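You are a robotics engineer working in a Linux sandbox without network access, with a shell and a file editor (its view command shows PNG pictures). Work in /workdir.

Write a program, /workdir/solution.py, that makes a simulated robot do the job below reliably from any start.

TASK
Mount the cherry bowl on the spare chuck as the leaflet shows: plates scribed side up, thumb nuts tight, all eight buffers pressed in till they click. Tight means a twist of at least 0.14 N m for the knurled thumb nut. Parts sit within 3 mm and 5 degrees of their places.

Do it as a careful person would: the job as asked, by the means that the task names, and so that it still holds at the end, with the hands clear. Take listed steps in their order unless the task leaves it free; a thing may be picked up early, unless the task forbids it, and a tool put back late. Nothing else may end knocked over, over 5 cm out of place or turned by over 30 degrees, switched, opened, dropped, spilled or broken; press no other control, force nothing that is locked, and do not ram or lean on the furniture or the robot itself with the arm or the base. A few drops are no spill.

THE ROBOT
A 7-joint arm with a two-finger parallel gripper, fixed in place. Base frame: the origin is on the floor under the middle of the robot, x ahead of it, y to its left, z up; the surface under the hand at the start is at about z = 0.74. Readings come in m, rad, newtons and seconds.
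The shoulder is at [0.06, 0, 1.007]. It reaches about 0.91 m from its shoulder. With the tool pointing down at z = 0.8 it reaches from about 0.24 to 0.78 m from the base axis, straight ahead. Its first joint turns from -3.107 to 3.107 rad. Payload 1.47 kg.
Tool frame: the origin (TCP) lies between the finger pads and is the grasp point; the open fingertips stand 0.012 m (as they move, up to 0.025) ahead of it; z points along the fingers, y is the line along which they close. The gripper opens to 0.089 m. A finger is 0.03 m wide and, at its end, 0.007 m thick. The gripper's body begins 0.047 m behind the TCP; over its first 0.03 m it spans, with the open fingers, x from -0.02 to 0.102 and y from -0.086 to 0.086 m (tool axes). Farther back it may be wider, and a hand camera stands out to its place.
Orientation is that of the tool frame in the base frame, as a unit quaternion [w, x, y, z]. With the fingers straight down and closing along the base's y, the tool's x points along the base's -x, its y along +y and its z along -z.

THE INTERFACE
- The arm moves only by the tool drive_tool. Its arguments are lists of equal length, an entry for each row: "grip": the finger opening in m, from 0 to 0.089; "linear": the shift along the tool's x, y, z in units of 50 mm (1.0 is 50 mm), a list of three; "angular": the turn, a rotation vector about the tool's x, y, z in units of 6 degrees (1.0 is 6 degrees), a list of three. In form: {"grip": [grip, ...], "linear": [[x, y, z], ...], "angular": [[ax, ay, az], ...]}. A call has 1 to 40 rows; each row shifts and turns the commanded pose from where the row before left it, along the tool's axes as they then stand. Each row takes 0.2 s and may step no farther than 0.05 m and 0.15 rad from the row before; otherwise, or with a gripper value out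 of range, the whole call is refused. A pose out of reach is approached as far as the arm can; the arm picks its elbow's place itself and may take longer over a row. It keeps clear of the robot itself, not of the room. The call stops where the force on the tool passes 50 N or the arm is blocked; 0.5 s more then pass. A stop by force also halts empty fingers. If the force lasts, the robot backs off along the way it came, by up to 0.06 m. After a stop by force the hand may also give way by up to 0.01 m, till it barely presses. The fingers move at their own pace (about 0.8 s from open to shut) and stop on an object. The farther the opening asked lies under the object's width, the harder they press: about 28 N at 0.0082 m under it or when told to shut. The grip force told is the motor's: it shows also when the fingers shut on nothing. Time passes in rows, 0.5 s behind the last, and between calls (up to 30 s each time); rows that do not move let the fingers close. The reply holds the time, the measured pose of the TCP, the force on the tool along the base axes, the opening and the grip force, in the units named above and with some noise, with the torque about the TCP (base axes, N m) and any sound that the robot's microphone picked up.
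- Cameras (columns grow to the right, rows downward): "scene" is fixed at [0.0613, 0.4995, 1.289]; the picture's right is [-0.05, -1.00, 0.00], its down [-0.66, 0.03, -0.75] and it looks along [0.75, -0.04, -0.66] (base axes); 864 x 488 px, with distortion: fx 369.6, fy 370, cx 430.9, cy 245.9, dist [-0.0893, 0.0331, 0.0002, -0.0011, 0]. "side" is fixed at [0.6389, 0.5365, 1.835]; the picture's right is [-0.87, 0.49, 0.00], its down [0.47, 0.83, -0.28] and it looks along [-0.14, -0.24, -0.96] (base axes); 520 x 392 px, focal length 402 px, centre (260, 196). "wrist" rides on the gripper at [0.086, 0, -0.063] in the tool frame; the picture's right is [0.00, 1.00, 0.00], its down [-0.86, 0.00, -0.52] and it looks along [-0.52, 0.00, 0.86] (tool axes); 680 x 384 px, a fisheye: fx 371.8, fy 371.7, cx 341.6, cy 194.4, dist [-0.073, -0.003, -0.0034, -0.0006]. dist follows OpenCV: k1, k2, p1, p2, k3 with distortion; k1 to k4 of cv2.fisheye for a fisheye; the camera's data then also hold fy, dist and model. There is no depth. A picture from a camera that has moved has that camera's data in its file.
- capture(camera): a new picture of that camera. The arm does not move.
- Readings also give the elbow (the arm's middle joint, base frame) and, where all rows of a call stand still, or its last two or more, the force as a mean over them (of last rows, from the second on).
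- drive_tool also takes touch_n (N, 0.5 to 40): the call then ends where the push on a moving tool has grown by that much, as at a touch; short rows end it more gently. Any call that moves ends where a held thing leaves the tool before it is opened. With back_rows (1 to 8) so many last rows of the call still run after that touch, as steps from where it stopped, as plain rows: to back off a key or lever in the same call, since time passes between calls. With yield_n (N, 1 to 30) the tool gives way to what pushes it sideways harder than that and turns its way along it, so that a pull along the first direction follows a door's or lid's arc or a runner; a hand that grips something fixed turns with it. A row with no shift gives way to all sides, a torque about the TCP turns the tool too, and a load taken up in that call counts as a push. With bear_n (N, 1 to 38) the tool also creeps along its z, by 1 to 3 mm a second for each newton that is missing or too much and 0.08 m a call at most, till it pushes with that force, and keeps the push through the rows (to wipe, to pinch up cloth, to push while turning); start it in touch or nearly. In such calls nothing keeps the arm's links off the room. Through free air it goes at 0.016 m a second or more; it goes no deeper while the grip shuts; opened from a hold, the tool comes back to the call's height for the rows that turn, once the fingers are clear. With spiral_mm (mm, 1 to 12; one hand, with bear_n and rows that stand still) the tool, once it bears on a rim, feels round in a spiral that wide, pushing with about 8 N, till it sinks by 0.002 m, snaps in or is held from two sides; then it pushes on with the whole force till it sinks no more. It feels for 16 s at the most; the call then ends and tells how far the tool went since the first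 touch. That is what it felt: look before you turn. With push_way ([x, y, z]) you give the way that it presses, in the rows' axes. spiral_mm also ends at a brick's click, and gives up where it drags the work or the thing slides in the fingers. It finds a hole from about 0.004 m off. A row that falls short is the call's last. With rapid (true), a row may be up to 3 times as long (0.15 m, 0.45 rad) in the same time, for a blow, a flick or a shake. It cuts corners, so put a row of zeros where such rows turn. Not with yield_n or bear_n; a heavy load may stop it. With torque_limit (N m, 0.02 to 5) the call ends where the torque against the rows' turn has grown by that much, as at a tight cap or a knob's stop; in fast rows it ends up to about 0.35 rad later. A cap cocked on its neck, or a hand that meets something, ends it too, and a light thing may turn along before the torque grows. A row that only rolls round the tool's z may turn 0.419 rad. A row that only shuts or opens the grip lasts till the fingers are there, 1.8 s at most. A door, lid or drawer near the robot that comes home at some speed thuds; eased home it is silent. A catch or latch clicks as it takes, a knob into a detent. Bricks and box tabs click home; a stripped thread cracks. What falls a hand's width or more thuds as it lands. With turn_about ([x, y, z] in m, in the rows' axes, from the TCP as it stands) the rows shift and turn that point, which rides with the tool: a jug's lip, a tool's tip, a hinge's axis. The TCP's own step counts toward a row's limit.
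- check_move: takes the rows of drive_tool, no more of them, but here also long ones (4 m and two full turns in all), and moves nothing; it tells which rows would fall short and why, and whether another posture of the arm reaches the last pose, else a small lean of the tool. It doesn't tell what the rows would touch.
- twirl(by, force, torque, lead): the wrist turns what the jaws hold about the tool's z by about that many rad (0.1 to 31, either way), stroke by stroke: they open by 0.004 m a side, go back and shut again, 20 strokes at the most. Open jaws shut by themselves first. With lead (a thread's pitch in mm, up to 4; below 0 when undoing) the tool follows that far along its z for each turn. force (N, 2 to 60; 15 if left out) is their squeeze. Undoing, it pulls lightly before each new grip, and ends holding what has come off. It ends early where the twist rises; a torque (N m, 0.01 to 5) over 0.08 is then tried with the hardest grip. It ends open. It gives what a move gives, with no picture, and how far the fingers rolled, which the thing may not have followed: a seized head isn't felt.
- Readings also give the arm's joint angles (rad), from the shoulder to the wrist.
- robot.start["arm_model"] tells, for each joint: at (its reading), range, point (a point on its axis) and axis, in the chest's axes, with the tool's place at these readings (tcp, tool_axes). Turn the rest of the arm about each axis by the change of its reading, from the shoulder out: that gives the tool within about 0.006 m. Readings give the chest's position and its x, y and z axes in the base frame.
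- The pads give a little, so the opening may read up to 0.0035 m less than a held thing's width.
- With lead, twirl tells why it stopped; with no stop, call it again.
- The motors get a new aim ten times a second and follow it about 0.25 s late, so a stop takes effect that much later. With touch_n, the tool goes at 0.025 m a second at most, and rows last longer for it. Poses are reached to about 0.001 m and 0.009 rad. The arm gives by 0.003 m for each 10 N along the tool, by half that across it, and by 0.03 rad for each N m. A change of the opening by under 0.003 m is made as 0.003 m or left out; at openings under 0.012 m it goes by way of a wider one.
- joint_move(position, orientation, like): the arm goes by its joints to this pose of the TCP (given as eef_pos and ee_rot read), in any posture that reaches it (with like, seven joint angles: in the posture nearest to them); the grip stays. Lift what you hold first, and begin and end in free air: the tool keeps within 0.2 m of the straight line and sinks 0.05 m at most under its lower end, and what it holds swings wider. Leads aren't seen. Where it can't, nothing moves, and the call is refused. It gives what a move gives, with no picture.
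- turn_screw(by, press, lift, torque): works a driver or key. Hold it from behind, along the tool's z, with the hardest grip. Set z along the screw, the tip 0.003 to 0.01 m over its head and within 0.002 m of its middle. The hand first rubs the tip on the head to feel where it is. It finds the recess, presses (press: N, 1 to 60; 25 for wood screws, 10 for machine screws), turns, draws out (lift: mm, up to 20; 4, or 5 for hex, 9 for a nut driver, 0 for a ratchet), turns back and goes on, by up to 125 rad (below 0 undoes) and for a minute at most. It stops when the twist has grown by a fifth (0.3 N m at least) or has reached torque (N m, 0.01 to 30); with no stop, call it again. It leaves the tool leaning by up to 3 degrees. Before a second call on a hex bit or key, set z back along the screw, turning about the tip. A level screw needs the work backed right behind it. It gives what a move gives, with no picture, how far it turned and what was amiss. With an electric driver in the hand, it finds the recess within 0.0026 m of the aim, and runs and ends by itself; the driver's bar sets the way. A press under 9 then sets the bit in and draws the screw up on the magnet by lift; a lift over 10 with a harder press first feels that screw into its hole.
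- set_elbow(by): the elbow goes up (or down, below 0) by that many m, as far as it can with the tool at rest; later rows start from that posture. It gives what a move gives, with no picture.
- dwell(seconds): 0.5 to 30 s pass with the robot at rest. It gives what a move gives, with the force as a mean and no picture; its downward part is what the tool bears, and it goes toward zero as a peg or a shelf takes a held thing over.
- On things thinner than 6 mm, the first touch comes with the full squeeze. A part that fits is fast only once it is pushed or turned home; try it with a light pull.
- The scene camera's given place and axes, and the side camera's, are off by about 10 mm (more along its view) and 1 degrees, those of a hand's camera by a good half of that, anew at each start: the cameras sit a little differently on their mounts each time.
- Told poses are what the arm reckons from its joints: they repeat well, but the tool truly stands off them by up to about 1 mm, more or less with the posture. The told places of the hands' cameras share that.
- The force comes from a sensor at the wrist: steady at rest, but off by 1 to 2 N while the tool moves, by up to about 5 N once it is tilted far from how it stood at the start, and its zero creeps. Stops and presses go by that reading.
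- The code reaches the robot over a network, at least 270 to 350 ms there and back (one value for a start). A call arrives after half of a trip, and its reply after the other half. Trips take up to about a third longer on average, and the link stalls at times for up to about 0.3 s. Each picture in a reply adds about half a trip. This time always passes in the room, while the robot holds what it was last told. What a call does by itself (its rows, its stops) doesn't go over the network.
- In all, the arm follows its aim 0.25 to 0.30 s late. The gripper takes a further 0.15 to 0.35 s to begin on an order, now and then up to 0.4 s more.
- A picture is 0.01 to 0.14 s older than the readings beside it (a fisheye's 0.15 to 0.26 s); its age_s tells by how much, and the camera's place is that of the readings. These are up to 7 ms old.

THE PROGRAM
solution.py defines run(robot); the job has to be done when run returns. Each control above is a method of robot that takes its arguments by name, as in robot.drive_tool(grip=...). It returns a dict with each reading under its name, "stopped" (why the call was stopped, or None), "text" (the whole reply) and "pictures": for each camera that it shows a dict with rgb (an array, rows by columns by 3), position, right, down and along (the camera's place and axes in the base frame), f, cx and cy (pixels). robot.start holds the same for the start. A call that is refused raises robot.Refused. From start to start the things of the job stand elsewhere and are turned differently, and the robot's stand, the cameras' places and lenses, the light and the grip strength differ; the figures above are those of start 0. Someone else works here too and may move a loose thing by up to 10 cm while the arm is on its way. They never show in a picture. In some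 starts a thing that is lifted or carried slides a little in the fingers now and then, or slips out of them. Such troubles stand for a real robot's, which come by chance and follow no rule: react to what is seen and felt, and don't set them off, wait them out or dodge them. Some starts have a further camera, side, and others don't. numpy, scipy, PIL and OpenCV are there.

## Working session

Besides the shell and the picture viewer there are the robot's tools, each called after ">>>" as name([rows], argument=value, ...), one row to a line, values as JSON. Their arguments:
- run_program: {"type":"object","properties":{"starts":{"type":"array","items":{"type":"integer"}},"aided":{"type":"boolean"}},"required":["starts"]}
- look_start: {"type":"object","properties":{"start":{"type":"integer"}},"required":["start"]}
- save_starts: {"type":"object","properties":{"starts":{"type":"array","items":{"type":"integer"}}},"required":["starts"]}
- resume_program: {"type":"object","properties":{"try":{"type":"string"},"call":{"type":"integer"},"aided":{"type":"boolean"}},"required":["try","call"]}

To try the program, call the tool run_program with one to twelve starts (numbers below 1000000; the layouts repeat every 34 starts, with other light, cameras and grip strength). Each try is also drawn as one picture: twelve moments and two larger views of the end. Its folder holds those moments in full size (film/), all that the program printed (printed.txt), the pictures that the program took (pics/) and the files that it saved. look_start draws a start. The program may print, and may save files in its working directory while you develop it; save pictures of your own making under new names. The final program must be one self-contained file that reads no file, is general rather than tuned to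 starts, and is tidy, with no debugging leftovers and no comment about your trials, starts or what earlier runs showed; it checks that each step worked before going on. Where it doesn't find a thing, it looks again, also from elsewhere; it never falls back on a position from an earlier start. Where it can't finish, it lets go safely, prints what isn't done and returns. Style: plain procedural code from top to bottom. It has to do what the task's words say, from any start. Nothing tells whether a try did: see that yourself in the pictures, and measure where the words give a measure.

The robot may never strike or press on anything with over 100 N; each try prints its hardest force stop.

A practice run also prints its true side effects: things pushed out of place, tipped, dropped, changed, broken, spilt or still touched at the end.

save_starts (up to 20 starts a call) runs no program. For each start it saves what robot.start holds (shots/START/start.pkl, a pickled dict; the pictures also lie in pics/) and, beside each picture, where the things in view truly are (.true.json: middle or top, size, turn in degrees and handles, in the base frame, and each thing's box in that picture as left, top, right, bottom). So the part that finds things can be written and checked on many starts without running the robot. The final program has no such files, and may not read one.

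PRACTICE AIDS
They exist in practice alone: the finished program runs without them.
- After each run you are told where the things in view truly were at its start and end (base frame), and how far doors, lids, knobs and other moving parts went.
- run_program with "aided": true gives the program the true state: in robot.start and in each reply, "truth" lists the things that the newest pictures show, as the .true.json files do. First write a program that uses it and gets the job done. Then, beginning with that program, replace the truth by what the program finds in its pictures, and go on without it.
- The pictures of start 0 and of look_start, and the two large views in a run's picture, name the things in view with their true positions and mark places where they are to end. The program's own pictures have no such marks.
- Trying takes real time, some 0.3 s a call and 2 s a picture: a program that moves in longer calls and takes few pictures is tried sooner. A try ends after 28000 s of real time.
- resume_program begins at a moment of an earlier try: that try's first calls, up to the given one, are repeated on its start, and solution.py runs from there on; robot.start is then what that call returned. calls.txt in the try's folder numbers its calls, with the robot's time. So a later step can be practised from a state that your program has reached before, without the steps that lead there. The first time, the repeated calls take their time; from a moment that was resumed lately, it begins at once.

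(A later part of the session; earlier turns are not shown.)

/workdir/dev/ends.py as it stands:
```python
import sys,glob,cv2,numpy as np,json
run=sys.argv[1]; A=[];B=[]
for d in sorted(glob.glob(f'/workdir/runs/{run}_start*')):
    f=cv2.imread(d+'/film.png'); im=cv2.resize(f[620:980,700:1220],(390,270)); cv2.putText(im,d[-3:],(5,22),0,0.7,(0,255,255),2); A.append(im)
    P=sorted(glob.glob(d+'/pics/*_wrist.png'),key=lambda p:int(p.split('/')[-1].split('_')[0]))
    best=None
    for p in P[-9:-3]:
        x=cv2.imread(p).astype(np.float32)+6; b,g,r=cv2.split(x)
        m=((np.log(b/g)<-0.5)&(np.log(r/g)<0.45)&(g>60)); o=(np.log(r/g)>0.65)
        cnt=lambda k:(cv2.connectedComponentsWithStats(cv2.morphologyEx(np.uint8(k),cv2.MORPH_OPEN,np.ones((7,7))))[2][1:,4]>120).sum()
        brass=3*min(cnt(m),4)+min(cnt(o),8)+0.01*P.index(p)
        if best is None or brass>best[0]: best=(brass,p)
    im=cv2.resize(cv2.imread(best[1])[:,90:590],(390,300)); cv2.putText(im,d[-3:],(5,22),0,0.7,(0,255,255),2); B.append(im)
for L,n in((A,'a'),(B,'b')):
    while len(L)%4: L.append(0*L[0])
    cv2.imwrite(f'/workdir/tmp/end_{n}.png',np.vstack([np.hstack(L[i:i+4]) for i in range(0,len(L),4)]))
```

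View /workdir/tmp/end_b.png

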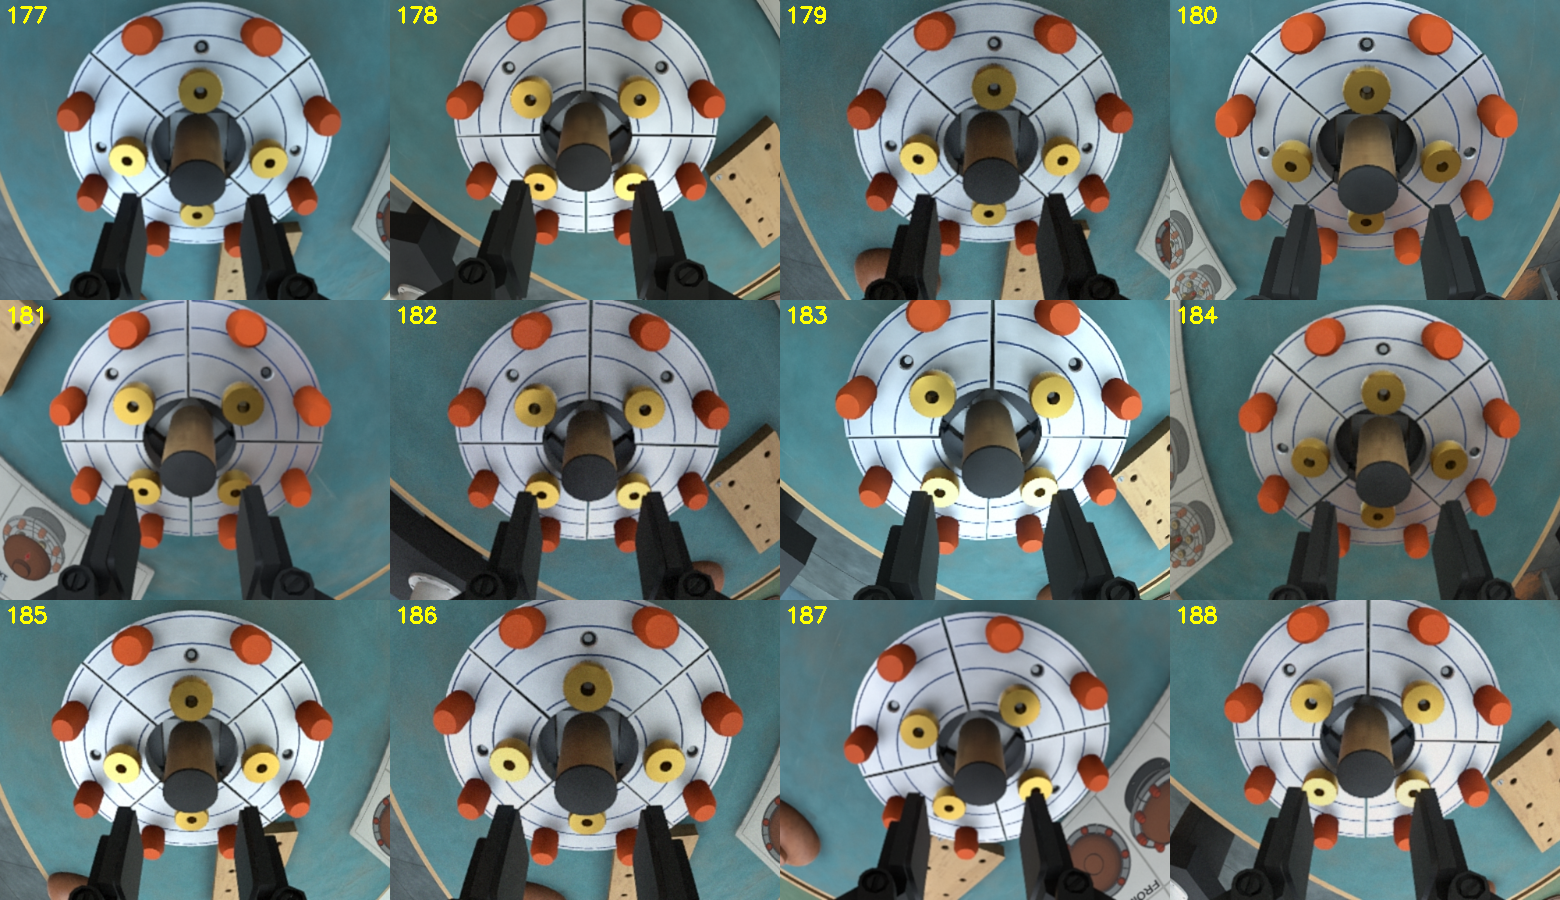

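View /workdir/tmp/end_a.png

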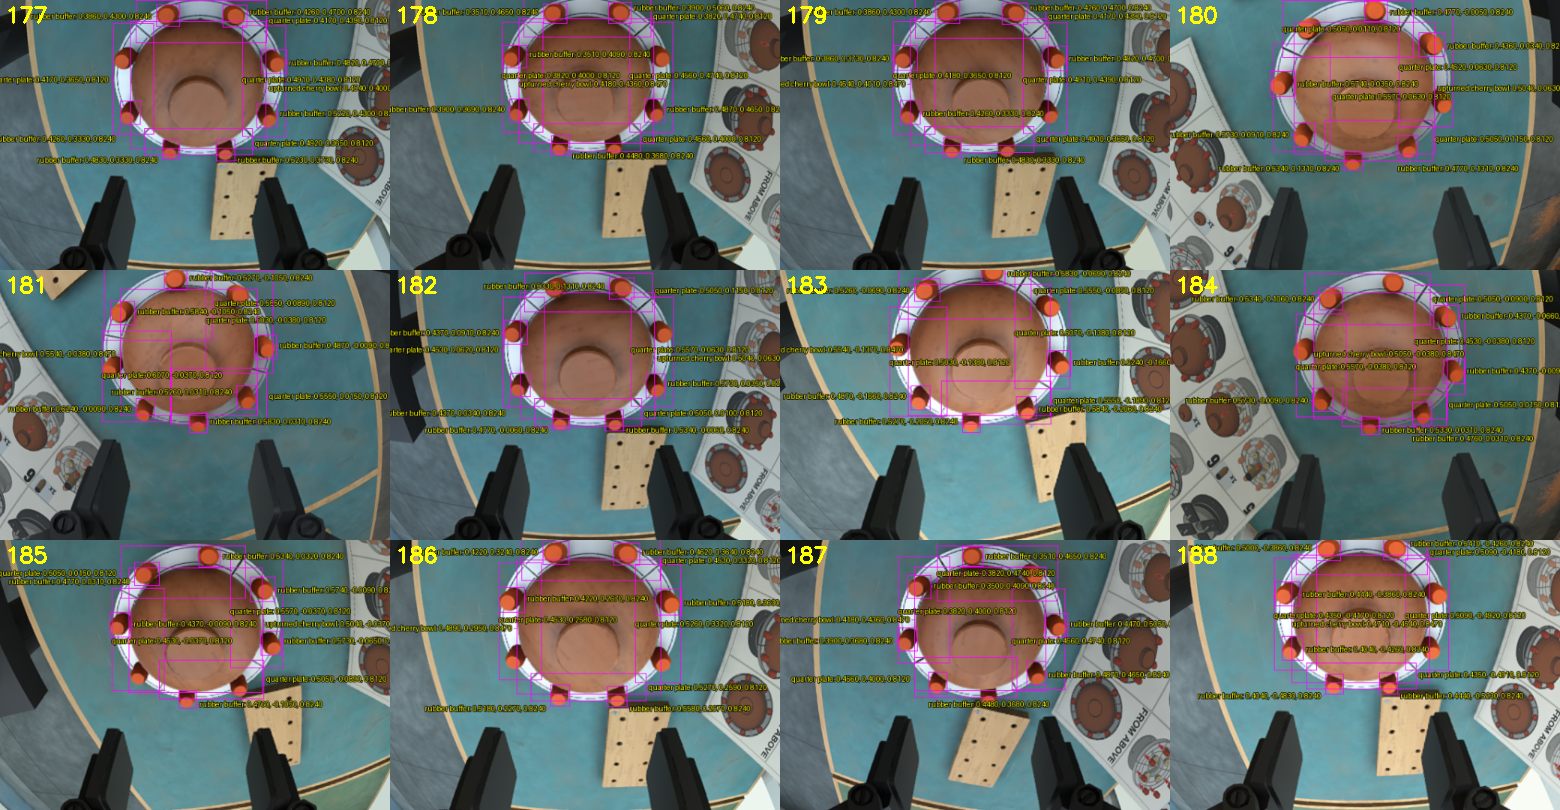

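>>> run_program(starts=[189,190,191,192,193,194,195,196,197,198])

```text
start 189: the program ran to its end; ended at 2495 s after 680 calls; force stops 0; side effects: none; picture: runs/048_start189/film.png
truly, at the start (base frame, m): quarter plate middle [0.59, 0.499, 0.746], turned -84.0 degrees; quarter plate middle [0.55, 0.278, 0.746], turned -108.0 degrees; quarter plate middle [0.35, 0.447, 0.746], turned 78.0 degrees; quarter plate middle [0.514, 0.379, 0.746], turned 90.0 degrees; padded support plug middle [0.324, 0.086, 0.775], turned -162.0 degrees; upturned cherry bowl middle [0.409, -0.198, 0.769], turned 113.0 degrees; knurled thumb nut middle [0.478, 0.457, 0.747], turned 98.0 degrees; knurled thumb nut middle [0.457, 0.518, 0.747], turned 137.0 degrees; knurled thumb nut middle [0.31, 0.239, 0.747], turned -144.0 degrees; knurled thumb nut middle [0.638, 0.373, 0.747], turned -65.0 degrees; rubber buffer middle [0.359, -0.044, 0.749], turned -51.0 degrees; rubber buffer middle [0.647, -0.189, 0.749], turned 142.0 degrees; rubber buffer middle [0.494, -0.019, 0.749], turned 123.0 degrees; rubber buffer middle [0.615, 0.05, 0.749], turned 118.0 degrees; rubber buffer middle [0.437, 0.212, 0.749], turned -107.0 degrees; rubber buffer middle [0.751, -0.069, 0.749], turned -81.0 degrees
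truly, at the end (base frame, m): quarter plate middle [0.505, 0.165, 0.812], turned 90.0 degrees; quarter plate middle [0.505, 0.06, 0.812], turned -90.0 degrees; quarter plate middle [0.557, 0.113, 0.812], turned 0.0 degrees; quarter plate middle [0.453, 0.113, 0.812], turned -180.0 degrees; padded support plug middle [0.504, 0.113, 0.819], turned -177.0 degrees; upturned cherry bowl middle [0.504, 0.113, 0.847], turned 159.0 degrees; knurled thumb nut middle [0.505, 0.153, 0.825], turned 60.0 degrees; knurled thumb nut middle [0.545, 0.113, 0.825], turned 93.0 degrees; knurled thumb nut middle [0.465, 0.113, 0.825], turned 179.0 degrees; knurled thumb nut middle [0.505, 0.073, 0.825], turned -19.0 degrees; rubber buffer middle [0.477, 0.044, 0.824], turned -94.0 degrees; rubber buffer middle [0.573, 0.085, 0.824], turned -40.0 degrees; rubber buffer middle [0.477, 0.181, 0.824], turned 109.0 degrees; rubber buffer middle [0.573, 0.141, 0.824], turned -71.0 degrees; rubber buffer middle [0.437, 0.085, 0.824], turned -146.0 degrees; rubber buffer middle [0.534, 0.044, 0.824], turned -50.0 degrees
Setback: the nut slipped out of the fingers.
The bowl is mounted.

start 190: the program ran to its end; ended at 2230 s after 613 calls; force stops 0; side effects: none; picture: runs/048_start190/film.png
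truly, at the start (base frame, m): quarter plate middle [0.224, 0.332, 0.746], turned -132.0 degrees; quarter plate middle [0.302, 0.472, 0.746], turned -28.0 degrees; quarter plate middle [0.144, 0.483, 0.746], turned 164.0 degrees; quarter plate middle [0.106, 0.63, 0.746], turned -65.0 degrees; padded support plug middle [0.319, 0.17, 0.775], turned 68.0 degrees; upturned cherry bowl middle [0.504, 0.19, 0.769], turned -109.0 degrees; knurled thumb nut middle [-0.018, 0.703, 0.747], turned -163.0 degrees; knurled thumb nut middle [0.022, 0.495, 0.747], turned 17.0 degrees; knurled thumb nut middle [0.224, 0.696, 0.747], turned 144.0 degrees; knurled thumb nut middle [0.269, 0.758, 0.747], turned 174.0 degrees; rubber buffer middle [0.372, 0.231, 0.749], turned 25.0 degrees; rubber buffer middle [0.525, 0.044, 0.749], turned 47.0 degrees; rubber buffer middle [0.588, 0.047, 0.749], turned 121.0 degrees; rubber buffer middle [0.314, 0.332, 0.749], turned -36.0 degrees; rubber buffer middle [0.739, 0.313, 0.749], turned -157.0 degrees; rubber buffer middle [0.325, 0.248, 0.749], turned 21.0 degrees
truly, at the end (base frame, m): quarter plate middle [0.42, 0.438, 0.812], turned 44.0 degrees; quarter plate middle [0.421, 0.365, 0.812], turned -45.0 degrees; quarter plate middle [0.347, 0.364, 0.812], turned -135.0 degrees; quarter plate middle [0.347, 0.438, 0.812], turned 135.0 degrees; padded support plug middle [0.383, 0.401, 0.819], turned 83.0 degrees; upturned cherry bowl middle [0.382, 0.4, 0.847], turned -78.0 degrees; knurled thumb nut middle [0.412, 0.43, 0.825], turned 133.0 degrees; knurled thumb nut middle [0.355, 0.373, 0.825], turned -51.0 degrees; knurled thumb nut middle [0.355, 0.43, 0.825], turned 119.0 degrees; knurled thumb nut middle [0.412, 0.373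, 0.825], turned 83.0 degrees; rubber buffer middle [0.316, 0.43, 0.824], turned -165.0 degrees; rubber buffer middle [0.452, 0.373, 0.824], turned -30.0 degrees; rubber buffer middle [0.355, 0.333, 0.824], turned -106.0 degrees; rubber buffer middle [0.412, 0.47, 0.824], turned 122.0 degrees; rubber buffer middle [0.452, 0.429, 0.824], turned -101.0 degrees; rubber buffer middle [0.315, 0.373, 0.824], turned -178.0 degrees
Setback: the plate slipped out of the fingers.
Setback: the buffer slipped out of the fingers.
The bowl is mounted.

start 191: the program ran to its end; ended at 2066 s after 541 calls; force stops 0; side effects: none; picture: runs/048_start191/film.png
truly, at the start (base frame, m): quarter plate middle [0.324, 0.222, 0.746], turned -151.0 degrees; quarter plate middle [0.5, 0.207, 0.746], turned 89.0 degrees; quarter plate middle [0.282, 0.396, 0.746], turned -1.0 degrees; quarter plate middle [0.438, 0.409, 0.746], turned 125.0 degrees; padded support plug middle [0.301, 0.111, 0.775], turned 98.0 degrees; upturned cherry bowl middle [0.504, -0.336, 0.769], turned 140.0 degrees; knurled thumb nut middle [0.307, 0.549, 0.747], turned -131.0 degrees; knurled thumb nut middle [0.578, 0.298, 0.747], turned 91.0 degrees; knurled thumb nut middle [0.598, 0.02, 0.747], turned 173.0 degrees; knurled thumb nut middle [0.504, 0.314, 0.747], turned 3.0 degrees; rubber buffer middle [0.297, -0.013, 0.749], turned -71.0 degrees; rubber buffer middle [0.583, 0.116, 0.749], turned 58.0 degrees; rubber buffer middle [0.441, -0.056, 0.749], turned 79.0 degrees; rubber buffer middle [0.363, -0.096, 0.749], turned 26.0 degrees; rubber buffer middle [0.356, 0.005, 0.749], turned -86.0 degrees; rubber buffer middle [0.594, -0.112, 0.749], turned 154.0 degrees
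truly, at the end (base frame, m): quarter plate middle [0.507, 0.062, 0.812], turned 1.0 degrees; quarter plate middle [0.403, 0.063, 0.812], turned -180.0 degrees; quarter plate middle [0.455, 0.011, 0.812], turned -90.0 degrees; quarter plate middle [0.455, 0.115, 0.812], turned 90.0 degrees; padded support plug middle [0.454, 0.062, 0.819], turned 68.0 degrees; upturned cherry bowl middle [0.454, 0.062, 0.847], turned -175.0 degrees; knurled thumb nut middle [0.455, 0.023, 0.825], turned 146.0 degrees; knurled thumb nut middle [0.415, 0.063, 0.825], turned 55.0 degrees; knurled thumb nut middle [0.495, 0.063, 0.825], turned -178.0 degrees; knurled thumb nut middle [0.455, 0.103, 0.825], turned -33.0 degrees; rubber buffer middle [0.427, -0.005, 0.824], turned -105.0 degrees; rubber buffer middle [0.522, 0.091, 0.824], turned 17.0 degrees; rubber buffer middle [0.387, 0.035, 0.824], turned -56.0 degrees; rubber buffer middle [0.483, -0.006, 0.824], turned -86.0 degrees; rubber buffer middle [0.427, 0.131, 0.824], turned 91.0 degrees; rubber buffer middle [0.524, 0.034, 0.824], turned -3.0 degrees
The bowl is mounted.

start 192: the program ran to its end; ended at 2447 s after 668 calls; force stops 0; side effects: none; picture: runs/048_start192/film.png
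truly, at the start (base frame, m): quarter plate middle [0.279, 0.247, 0.746], turned 0.0 degrees; quarter plate middle [-0.004, 0.718, 0.746], turned 59.0 degrees; quarter plate middle [0.111, 0.537, 0.746], turned -61.0 degrees; quarter plate middle [0.233, 0.626, 0.746], turned 120.0 degrees; padded support plug middle [0.224, 0.432, 0.775], turned -139.0 degrees; upturned cherry bowl middle [0.529, 0.145, 0.769], turned -44.0 degrees; knurled thumb nut middle [-0.017, 0.523, 0.747], turned 49.0 degrees; knurled thumb nut middle [0.34, 0.595, 0.747], turned 36.0 degrees; knurled thumb nut middle [0.067, 0.638, 0.747], turned 128.0 degrees; knurled thumb nut middle [0.142, 0.741, 0.747], turned -56.0 degrees; rubber buffer middle [0.183, 0.336, 0.749], turned 50.0 degrees; rubber buffer middle [0.754, 0.285, 0.749], turned 167.0 degrees; rubber buffer middle [0.546, 0.451, 0.749], turned -54.0 degrees; rubber buffer middle [0.372, 0.312, 0.749], turned 107.0 degrees; rubber buffer middle [0.439, 0.4, 0.749], turned 172.0 degrees; rubber buffer middle [0.394, 0.549, 0.749], turned -116.0 degrees
truly, at the end (base frame, m): quarter plate middle [0.385, 0.473, 0.812], turned 45.0 degrees; quarter plate middle [0.385, 0.4, 0.812], turned -45.0 degrees; quarter plate middle [0.311, 0.474, 0.812], turned 135.0 degrees; quarter plate middle [0.311, 0.4, 0.812], turned -135.0 degrees; padded support plug middle [0.348, 0.436, 0.819], turned -159.0 degrees; upturned cherry bowl middle [0.347, 0.436, 0.847], turned 1.0 degrees; knurled thumb nut middle [0.32, 0.408, 0.825], turned 0.0 degrees; knurled thumb nut middle [0.377, 0.465, 0.825], turned 40.0 degrees; knurled thumb nut middle [0.32, 0.465, 0.825], turned 92.0 degrees; knurled thumb nut middle [0.377, 0.408, 0.825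], turned -154.0 degrees; rubber buffer middle [0.32, 0.369, 0.824], turned -94.0 degrees; rubber buffer middle [0.28, 0.408, 0.824], turned -167.0 degrees; rubber buffer middle [0.417, 0.409, 0.824], turned -13.0 degrees; rubber buffer middle [0.376, 0.505, 0.824], turned -27.0 degrees; rubber buffer middle [0.416, 0.465, 0.824], turned -51.0 degrees; rubber buffer middle [0.28, 0.465, 0.824], turned 161.0 degrees
Setback: the buffer slipped out of the fingers.
Setback: the buffer slipped out of the fingers.
The bowl is mounted.

start 193: the program ran to its end; ended at 2042 s after 531 calls; force stops 0; side effects: none; picture: runs/048_start193/film.png
truly, at the start (base frame, m): quarter plate middle [0.331, 0.076, 0.746], turned -164.0 degrees; quarter plate middle [0.559, 0.06, 0.746], turned 159.0 degrees; quarter plate middle [0.374, 0.251, 0.746], turned -149.0 degrees; quarter plate middle [0.603, 0.275, 0.746], turned -86.0 degrees; padded support plug middle [0.698, -0.301, 0.775], turned -124.0 degrees; upturned cherry bowl middle [0.289, -0.187, 0.769], turned 102.0 degrees; knurled thumb nut middle [0.403, 0.354, 0.747], turned 93.0 degrees; knurled thumb nut middle [0.573, 0.343, 0.747], turned -18.0 degrees; knurled thumb nut middle [0.572, 0.451, 0.747], turned -18.0 degrees; knurled thumb nut middle [0.522, 0.38, 0.747], turned 17.0 degrees; rubber buffer middle [0.373, -0.061, 0.749], turned 179.0 degrees; rubber buffer middle [0.509, -0.136, 0.749], turned -55.0 degrees; rubber buffer middle [0.397, -0.34, 0.749], turned 41.0 degrees; rubber buffer middle [0.336, -0.41, 0.749], turned -152.0 degrees; rubber buffer middle [0.59, -0.068, 0.749], turned -97.0 degrees; rubber buffer middle [0.472, 0.116, 0.749], turned -64.0 degrees
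truly, at the end (base frame, m): quarter plate middle [0.507, -0.038, 0.812], turned 0.0 degrees; quarter plate middle [0.403, -0.037, 0.812], turned 180.0 degrees; quarter plate middle [0.455, -0.089, 0.812], turned -90.0 degrees; quarter plate middle [0.455, 0.015, 0.812], turned 90.0 degrees; padded support plug middle [0.454, -0.037, 0.819], turned -109.0 degrees; upturned cherry bowl middle [0.454, -0.037, 0.847], turned 146.0 degrees; knurled thumb nut middle [0.455, 0.003, 0.825], turned 43.0 degrees; knurled thumb nut middle [0.495, -0.037, 0.825], turned -69.0 degrees; knurled thumb nut middle [0.455, -0.077, 0.825], turned -98.0 degrees; knurled thumb nut middle [0.415, -0.037, 0.825], turned -35.0 degrees; rubber buffer middle [0.483, 0.032, 0.824], turned -134.0 degrees; rubber buffer middle [0.483, -0.106, 0.824], turned -72.0 degrees; rubber buffer middle [0.523, -0.009, 0.824], turned 16.0 degrees; rubber buffer middle [0.426, 0.031, 0.824], turned 121.0 degrees; rubber buffer middle [0.524, -0.066, 0.824], turned -25.0 degrees; rubber buffer middle [0.387, -0.065, 0.824], turned -124.0 degrees
The bowl is mounted.

start 194: the program ran to its end; ended at 2149 s after 568 calls; force stops 0; side effects: none; picture: runs/048_start194/film.png
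truly, at the start (base frame, m): quarter plate middle [0.355, -0.24, 0.746], turned 28.0 degrees; quarter plate middle [0.434, 0.073, 0.746], turned -23.0 degrees; quarter plate middle [0.27, 0.02, 0.746], turned -49.0 degrees; quarter plate middle [0.464, 0.273, 0.746], turned 162.0 degrees; padded support plug middle [0.338, -0.138, 0.775], turned -176.0 degrees; upturned cherry bowl middle [0.33, -0.487, 0.769], turned -87.0 degrees; knurled thumb nut middle [0.572, 0.002, 0.747], turned 78.0 degrees; knurled thumb nut middle [0.331, -0.07, 0.747], turned 89.0 degrees; knurled thumb nut middle [0.285, 0.122, 0.747], turned -51.0 degrees; knurled thumb nut middle [0.245, 0.213, 0.747], turned -112.0 degrees; rubber buffer middle [0.431, -0.423, 0.749], turned 86.0 degrees; rubber buffer middle [0.385, -0.05, 0.749], turned -116.0 degrees; rubber buffer middle [0.406, -0.363, 0.749], turned 19.0 degrees; rubber buffer middle [0.259, -0.297, 0.749], turned -167.0 degrees; rubber buffer middle [0.58, -0.148, 0.749], turned 94.0 degrees; rubber buffer middle [0.473, -0.417, 0.749], turned -109.0 degrees
truly, at the end (base frame, m): quarter plate middle [0.455, -0.085, 0.812], turned 90.0 degrees; quarter plate middle [0.455, -0.19, 0.812], turned -90.0 degrees; quarter plate middle [0.507, -0.137, 0.812], turned 0.0 degrees; quarter plate middle [0.403, -0.137, 0.812], turned -180.0 degrees; padded support plug middle [0.454, -0.137, 0.819], turned 170.0 degrees; upturned cherry bowl middle [0.454, -0.136, 0.847], turned -42.0 degrees; knurled thumb nut middle [0.455, -0.097, 0.825], turned 56.0 degrees; knurled thumb nut middle [0.415, -0.137, 0.825], turned 84.0 degrees; knurled thumb nut middle [0.455, -0.177, 0.825], turned -97.0 degrees; knurled thumb nut middle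 [0.495, -0.137, 0.825], turned 162.0 degrees; rubber buffer middle [0.483, -0.206, 0.824], turned -60.0 degrees; rubber buffer middle [0.386, -0.109, 0.824], turned 56.0 degrees; rubber buffer middle [0.427, -0.206, 0.824], turned -105.0 degrees; rubber buffer middle [0.387, -0.165, 0.824], turned -150.0 degrees; rubber buffer middle [0.524, -0.109, 0.824], turned 45.0 degrees; rubber buffer middle [0.524, -0.165, 0.824], turned -50.0 degrees
Setback: the plate slipped out of the fingers.
The bowl is mounted.

start 195: the program ran to its end; ended at 2239 s after 605 calls; force stops 0; side effects: none; picture: runs/048_start195/film.png
truly, at the start (base frame, m): quarter plate middle [0.401, 0.17, 0.746], turned -114.0 degrees; quarter plate middle [0.449, 0.492, 0.746], turned -74.0 degrees; quarter plate middle [0.232, 0.529, 0.746], turned 166.0 degrees; quarter plate middle [0.265, 0.287, 0.746], turned -132.0 degrees; padded support plug middle [0.727, 0.249, 0.775], turned -3.0 degrees; upturned cherry bowl middle [0.592, -0.02, 0.769], turned -58.0 degrees; knurled thumb nut middle [0.095, 0.466, 0.747], turned -140.0 degrees; knurled thumb nut middle [0.17, 0.625, 0.747], turned 119.0 degrees; knurled thumb nut middle [0.131, 0.576, 0.747], turned -86.0 degrees; knurled thumb nut middle [0.324, 0.622, 0.747], turned 74.0 degrees; rubber buffer middle [0.657, 0.148, 0.749], turned 98.0 degrees; rubber buffer middle [0.355, 0.391, 0.749], turned -54.0 degrees; rubber buffer middle [0.574, 0.192, 0.749], turned 176.0 degrees; rubber buffer middle [0.47, 0.233, 0.749], turned 126.0 degrees; rubber buffer middle [0.572, 0.406, 0.749], turned 178.0 degrees; rubber buffer middle [0.562, 0.269, 0.749], turned 109.0 degrees
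truly, at the end (base frame, m): quarter plate middle [0.492, 0.367, 0.812], turned 45.0 degrees; quarter plate middle [0.418, 0.294, 0.812], turned -135.0 degrees; quarter plate middle [0.417, 0.368, 0.812], turned 135.0 degrees; quarter plate middle [0.491, 0.294, 0.812], turned -46.0 degrees; padded support plug middle [0.454, 0.33, 0.819], turned 43.0 degrees; upturned cherry bowl middle [0.454, 0.33, 0.847], turned -12.0 degrees; knurled thumb nut middle [0.426, 0.302, 0.825], turned 151.0 degrees; knurled thumb nut middle [0.483, 0.302, 0.825], turned 68.0 degrees; knurled thumb nut middle [0.483, 0.359, 0.825], turned -136.0 degrees; knurled thumb nut middle [0.426, 0.359, 0.825], turned 52.0 degrees; rubber buffer middle [0.523, 0.359, 0.824], turned -43.0 degrees; rubber buffer middle [0.386, 0.359, 0.824], turned 137.0 degrees; rubber buffer middle [0.386, 0.302, 0.824], turned -80.0 degrees; rubber buffer middle [0.426, 0.262, 0.824], turned 19.0 degrees; rubber buffer middle [0.426, 0.399, 0.824], turned 111.0 degrees; rubber buffer middle [0.483, 0.399, 0.824], turned -72.0 degrees
Setback: the plate is not where it was.
Setback: the buffer slipped out of the fingers.
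The bowl is mounted.

start 196: the program ran to its end; ended at 2277 s after 630 calls; force stops 0; side effects: none; picture: runs/048_start196/film.png
truly, at the start (base frame, m): quarter plate middle [0.335, 0.247, 0.746], turned 163.0 degrees; quarter plate middle [0.434, 0.114, 0.746], turned -167.0 degrees; quarter plate middle [0.081, 0.609, 0.746], turned -82.0 degrees; quarter plate middle [0.358, 0.532, 0.746], turned -62.0 degrees; padded support plug middle [0.586, 0.092, 0.775], turned 78.0 degrees; upturned cherry bowl middle [0.571, -0.077, 0.769], turned 152.0 degrees; knurled thumb nut middle [0.22, 0.439, 0.747], turned 131.0 degrees; knurled thumb nut middle [0.253, 0.373, 0.747], turned 126.0 degrees; knurled thumb nut middle [0.319, 0.423, 0.747], turned 162.0 degrees; knurled thumb nut middle [0.398, 0.345, 0.747], turned 62.0 degrees; rubber buffer middle [0.525, 0.417, 0.749], turned -108.0 degrees; rubber buffer middle [0.588, 0.178, 0.749], turned 120.0 degrees; rubber buffer middle [0.755, 0.22, 0.749], turned -70.0 degrees; rubber buffer middle [0.841, 0.27, 0.749], turned 95.0 degrees; rubber buffer middle [0.811, 0.228, 0.749], turned 157.0 degrees; rubber buffer middle [0.662, 0.054, 0.749], turned 59.0 degrees
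truly, at the end (base frame, m): quarter plate middle [0.527, 0.333, 0.812], turned 45.0 degrees; quarter plate middle [0.453, 0.332, 0.812], turned 136.0 degrees; quarter plate middle [0.527, 0.258, 0.812], turned -45.0 degrees; quarter plate middle [0.453, 0.258, 0.812], turned -134.0 degrees; padded support plug middle [0.489, 0.295, 0.819], turned 108.0 degrees; upturned cherry bowl middle [0.489, 0.294, 0.847], turned -164.0 degrees; knurled thumb nut middle [0.518, 0.324, 0.825], turned 89.0 degrees; knurled thumb nut middle [0.461, 0.324, 0.825], turned 52.0 degrees; rubber buffer middle [0.518, 0.364, 0.824], turned 132.0 degrees; rubber buffer middle [0.462, 0.227, 0.824], turned -114.0 degrees; rubber buffer middle [0.558, 0.267, 0.824], turned -20.0 degrees; rubber buffer middle [0.422, 0.267, 0.824], turned -176.0 degrees; rubber buffer middle [0.558, 0.324, 0.824], turned -101.0 degrees; rubber buffer middle [0.461, 0.364, 0.824], turned 109.0 degrees; rubber buffer middle [0.422, 0.323, 0.824], turned 152.0 degrees; rubber buffer middle [0.518, 0.227, 0.824], turned -49.0 degrees
Setback: the fingers did not shut on the buffer.
Setback: the fingers did not shut on the buffer.
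The bowl is mounted.

start 197: the program ran to its end; ended at 2389 s after 639 calls; force stops 0; side effects: none; picture: runs/048_start197/film.png
truly, at the start (base frame, m): quarter plate middle [0.448, 0.129, 0.746], turned 0.0 degrees; quarter plate middle [0.421, 0.434, 0.746], turned 135.0 degrees; quarter plate middle [0.522, 0.269, 0.746], turned 16.0 degrees; quarter plate middle [0.685, 0.374, 0.746], turned 102.0 degrees; padded support plug middle [0.429, -0.148, 0.775], turned -6.0 degrees; upturned cherry bowl middle [0.437, -0.345, 0.769], turned -40.0 degrees; knurled thumb nut middle [0.494, 0.033, 0.747], turned 50.0 degrees; knurled thumb nut middle [0.639, 0.448, 0.747], turned 17.0 degrees; knurled thumb nut middle [0.617, 0.179, 0.747], turned 56.0 degrees; knurled thumb nut middle [0.759, 0.214, 0.747], turned 90.0 degrees; rubber buffer middle [0.426, -0.086, 0.749], turned 64.0 degrees; rubber buffer middle [0.534, -0.147, 0.749], turned -128.0 degrees; rubber buffer middle [0.356, -0.146, 0.749], turned -85.0 degrees; rubber buffer middle [0.493, -0.199, 0.749], turned 71.0 degrees; rubber buffer middle [0.633, 0.07, 0.749], turned 58.0 degrees; rubber buffer middle [0.611, -0.389, 0.749], turned 41.0 degrees
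truly, at the end (base frame, m): quarter plate middle [0.607, -0.037, 0.812], turned 0.0 degrees; quarter plate middle [0.503, -0.037, 0.812], turned 180.0 degrees; quarter plate middle [0.555, -0.09, 0.812], turned -89.0 degrees; quarter plate middle [0.555, 0.015, 0.812], turned 90.0 degrees; padded support plug middle [0.554, -0.037, 0.819], turned 9.0 degrees; upturned cherry bowl middle [0.554, -0.037, 0.847], turned -9.0 degrees; knurled thumb nut middle [0.555, 0.003, 0.825], turned 59.0 degrees; knurled thumb nut middle [0.555, -0.077, 0.825], turned -49.0 degrees; knurled thumb nut middle [0.595, -0.037, 0.825], turned 35.0 degrees; knurled thumb nut middle [0.515, -0.037, 0.825], turned 45.0 degrees; rubber buffer middle [0.527, 0.031, 0.824], turned 118.0 degrees; rubber buffer middle [0.526, -0.106, 0.824], turned -112.0 degrees; rubber buffer middle [0.487, -0.066, 0.824], turned -150.0 degrees; rubber buffer middle [0.487, -0.009, 0.824], turned 140.0 degrees; rubber buffer middle [0.583, 0.032, 0.824], turned 63.0 degrees; rubber buffer middle [0.624, -0.066, 0.824], turned 71.0 degrees
Setback: the plate is not where it was.
The bowl is mounted.

start 198: the program ran to its end; ended at 2225 s after 600 calls; force stops 0; side effects: none; picture: runs/048_start198/film.png
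truly, at the start (base frame, m): quarter plate middle [0.368, -0.227, 0.746], turned -33.0 degrees; quarter plate middle [0.532, -0.43, 0.746], turned 51.0 degrees; quarter plate middle [0.485, -0.161, 0.746], turned -141.0 degrees; quarter plate middle [0.688, -0.203, 0.746], turned -164.0 degrees; padded support plug middle [0.276, -0.382, 0.775], turned -101.0 degrees; upturned cherry bowl middle [0.047, -0.511, 0.769], turned 59.0 degrees; knurled thumb nut middle [0.566, -0.102, 0.747], turned -67.0 degrees; knurled thumb nut middle [0.689, -0.379, 0.747], turned -38.0 degrees; knurled thumb nut middle [0.409, -0.329, 0.747], turned 95.0 degrees; knurled thumb nut middle [0.622, -0.397, 0.747], turned -88.0 degrees; rubber buffer middle [0.196, -0.606, 0.749], turned 173.0 degrees; rubber buffer middle [0.085, -0.743, 0.749], turned 4.0 degrees; rubber buffer middle [0.197, -0.441, 0.749], turned -114.0 degrees; rubber buffer middle [0.418, -0.552, 0.749], turned -38.0 degrees; rubber buffer middle [0.072, -0.65, 0.749], turned 69.0 degrees; rubber buffer middle [0.257, -0.336, 0.749], turned -135.0 degrees
truly, at the end (base frame, m): quarter plate middle [0.403, -0.456, 0.812], turned -44.0 degrees; quarter plate middle [0.329, -0.382, 0.812], turned 135.0 degrees; quarter plate middle [0.403, -0.382, 0.812], turned 45.0 degrees; quarter plate middle [0.329, -0.455, 0.812], turned -134.0 degrees; padded support plug middle [0.366, -0.418, 0.819], turned -88.0 degrees; upturned cherry bowl middle [0.365, -0.417, 0.847], turned 89.0 degrees; knurled thumb nut middle [0.338, -0.391, 0.825], turned -133.0 degrees; knurled thumb nut middle [0.394, -0.447, 0.825], turned -103.0 degrees; knurled thumb nut middle [0.338, -0.447, 0.825], turned 102.0 degrees; knurled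 thumb nut middle [0.394, -0.391, 0.825], turned -107.0 degrees; rubber buffer middle [0.435, -0.39, 0.824], turned 30.0 degrees; rubber buffer middle [0.435, -0.447, 0.824], turned -165.0 degrees; rubber buffer middle [0.297, -0.447, 0.824], turned -152.0 degrees; rubber buffer middle [0.337, -0.35, 0.824], turned 120.0 degrees; rubber buffer middle [0.394, -0.351, 0.824], turned 75.0 degrees; rubber buffer middle [0.298, -0.391, 0.824], turned 164.0 degrees
Setback: the fingers did not shut on the nut.
Setback: the nut slipped out of the fingers.
The bowl is mounted.
```

```bash
cd /workdir && python3 dev/ends.py 048; cmp solution.py tmp/final_047.py && cmp solution.py runs/048_start198/solution.py && echo same; cat runs/04[78]_start*/printed.txt | sort | uniq -c; grep -l slipped runs/04[78]_start*/printed.txt | wc -l; cat runs/04[78]_start*/printed.txt | grep -c slipped; grep -n -E "LOG|CHECK|open\(|pickle|/workdir|truth" solution.py
```

```text
same
      1 Setback: the arm did not get to its goal (out of reach).
      3 Setback: the buffer is not where it was.
     13 Setback: the buffer slipped out of the fingers.
      1 Setback: the buffer would not go in.
      2 Setback: the fingers did not shut on the buffer.
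      1 Setback: the fingers did not shut on the nut.
      1 Setback: the nut is not where it was.
      8 Setback: the nut slipped out of the fingers.
      3 Setback: the plate is not where it was.
      4 Setback: the plate slipped out of the fingers.
      1 Setback: the plug slipped out of the fingers.
     22 The bowl is mounted.
11
26
```

View /workdir/tmp/end_b.png

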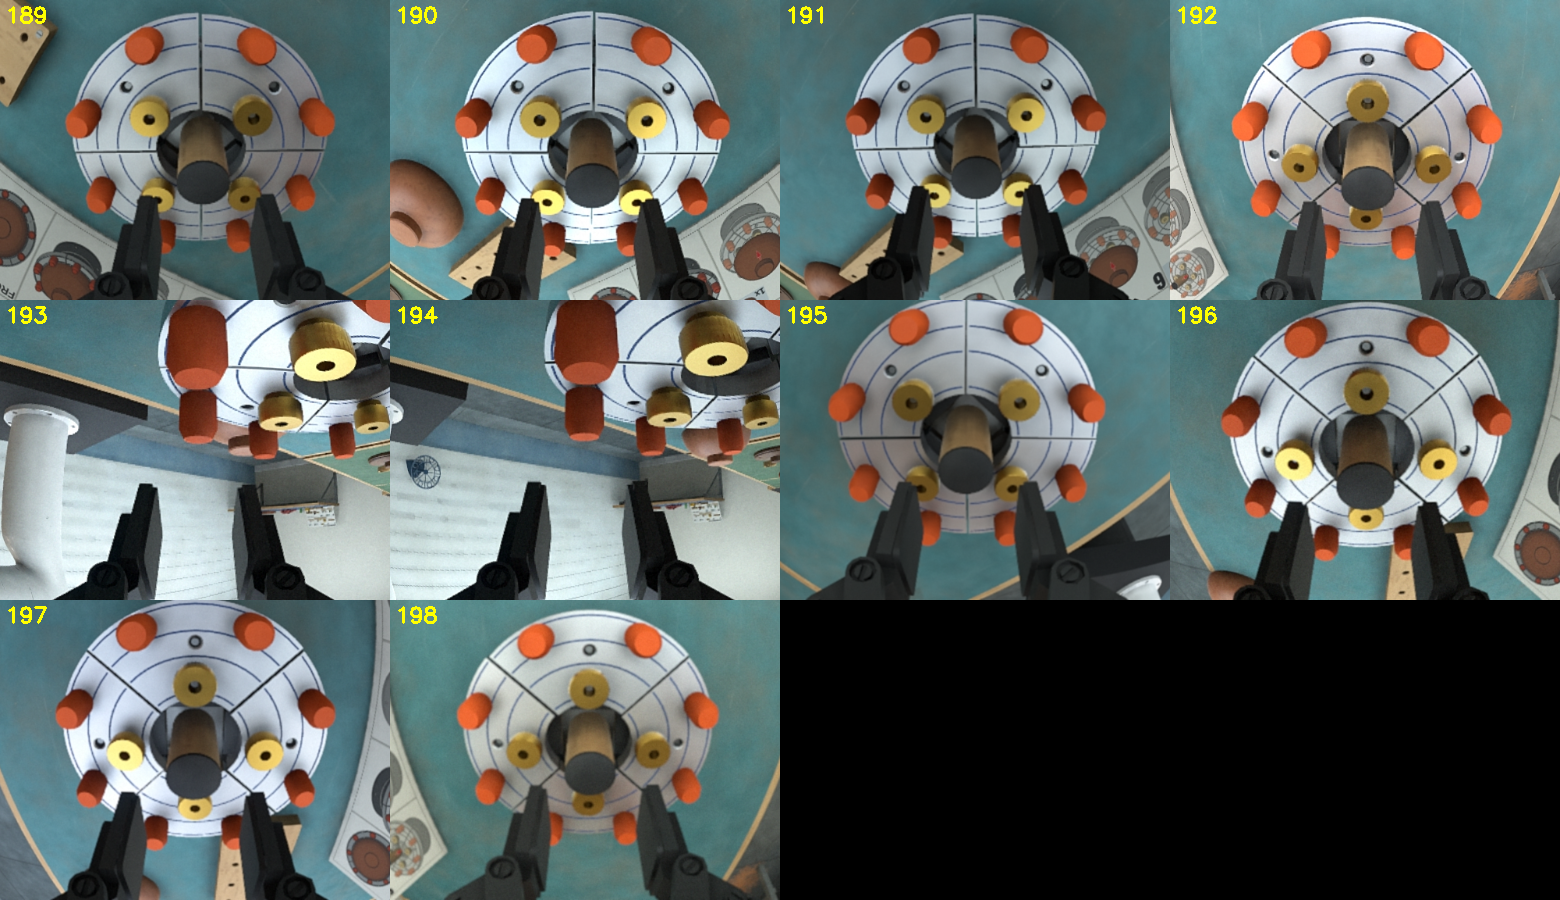

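View /workdir/tmp/end_a.png

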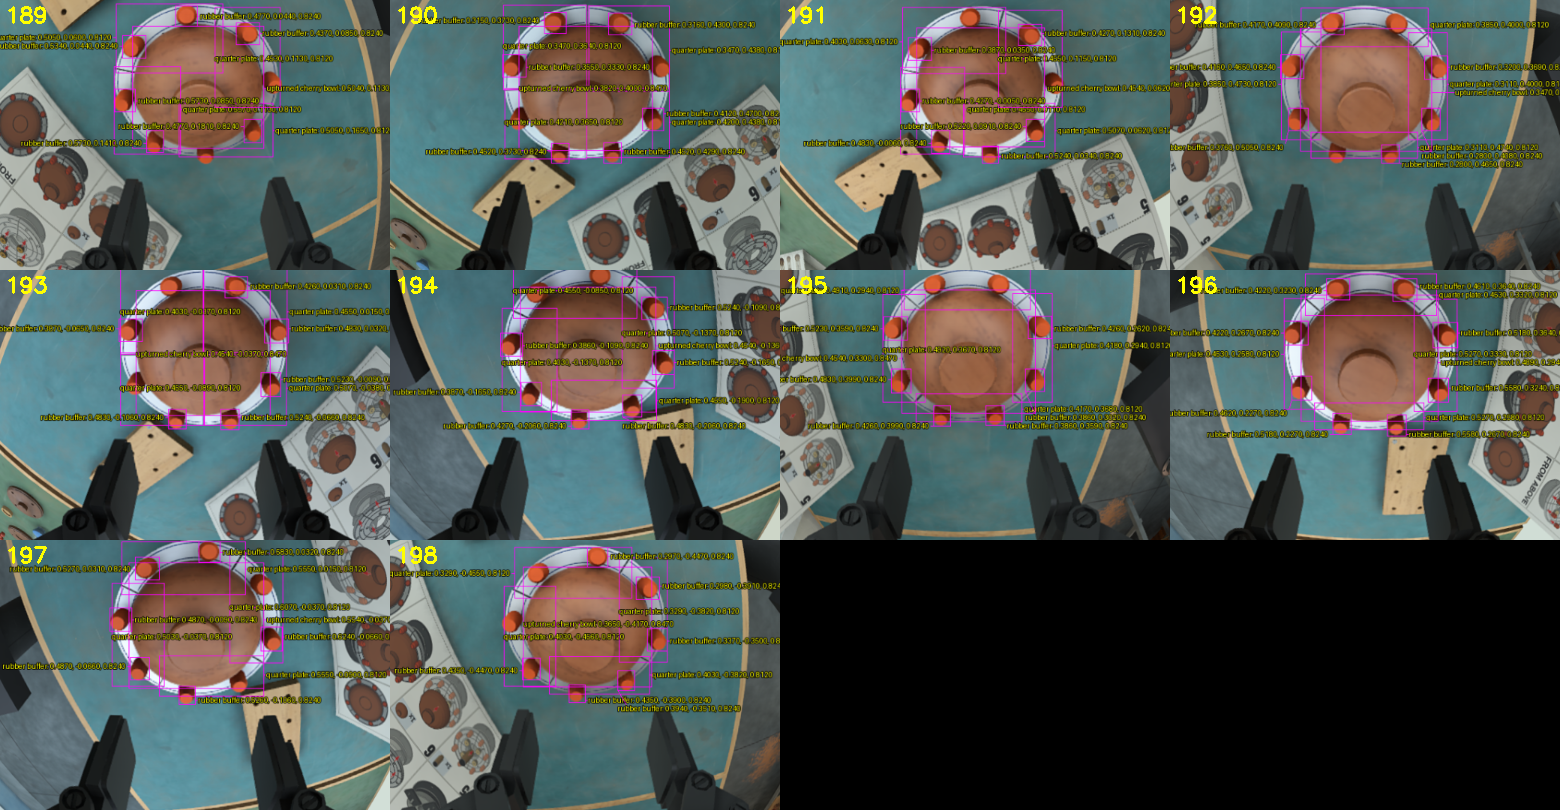

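```bash
cd /workdir && python3 - <<'E'
import glob,cv2,numpy as np
rows=[]
for n in (193,194):
    P=sorted(glob.glob(f'runs/048_start{n}/pics/*_wrist.png'),key=lambda p:int(p.split('/')[-1].split('_')[0]))
    rows.append(np.hstack([cv2.resize(cv2.imread(p)[:,90:590],(390,300)) for p in P[-5:-2]]))
cv2.imwrite('tmp/m.png',np.vstack(rows))
E
```

```text
(no output)
```

View /workdir/tmp/m.png

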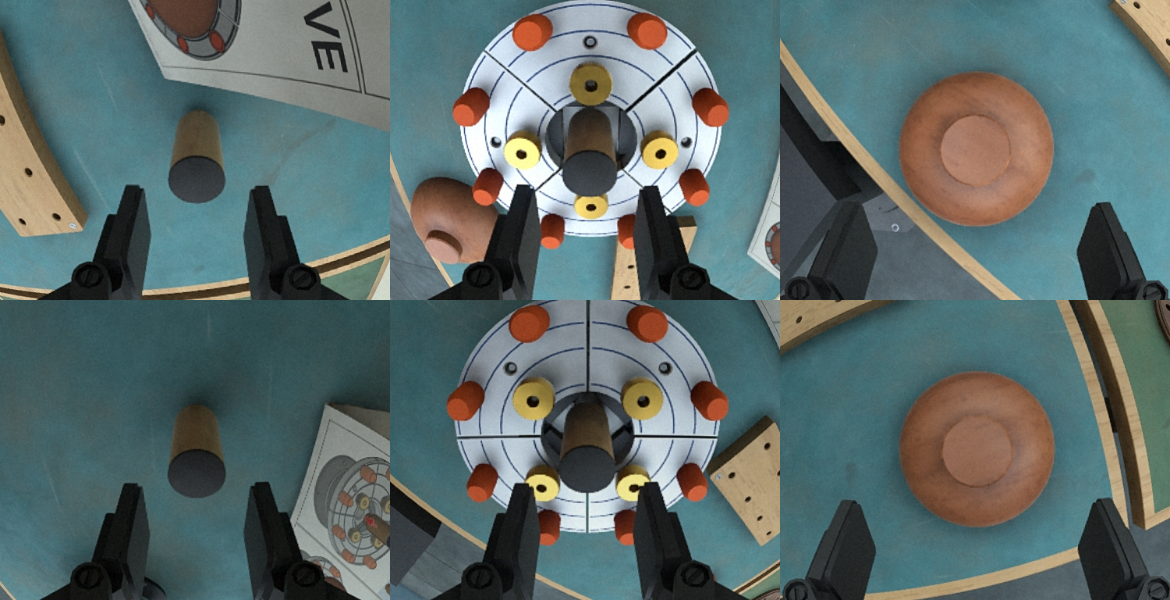

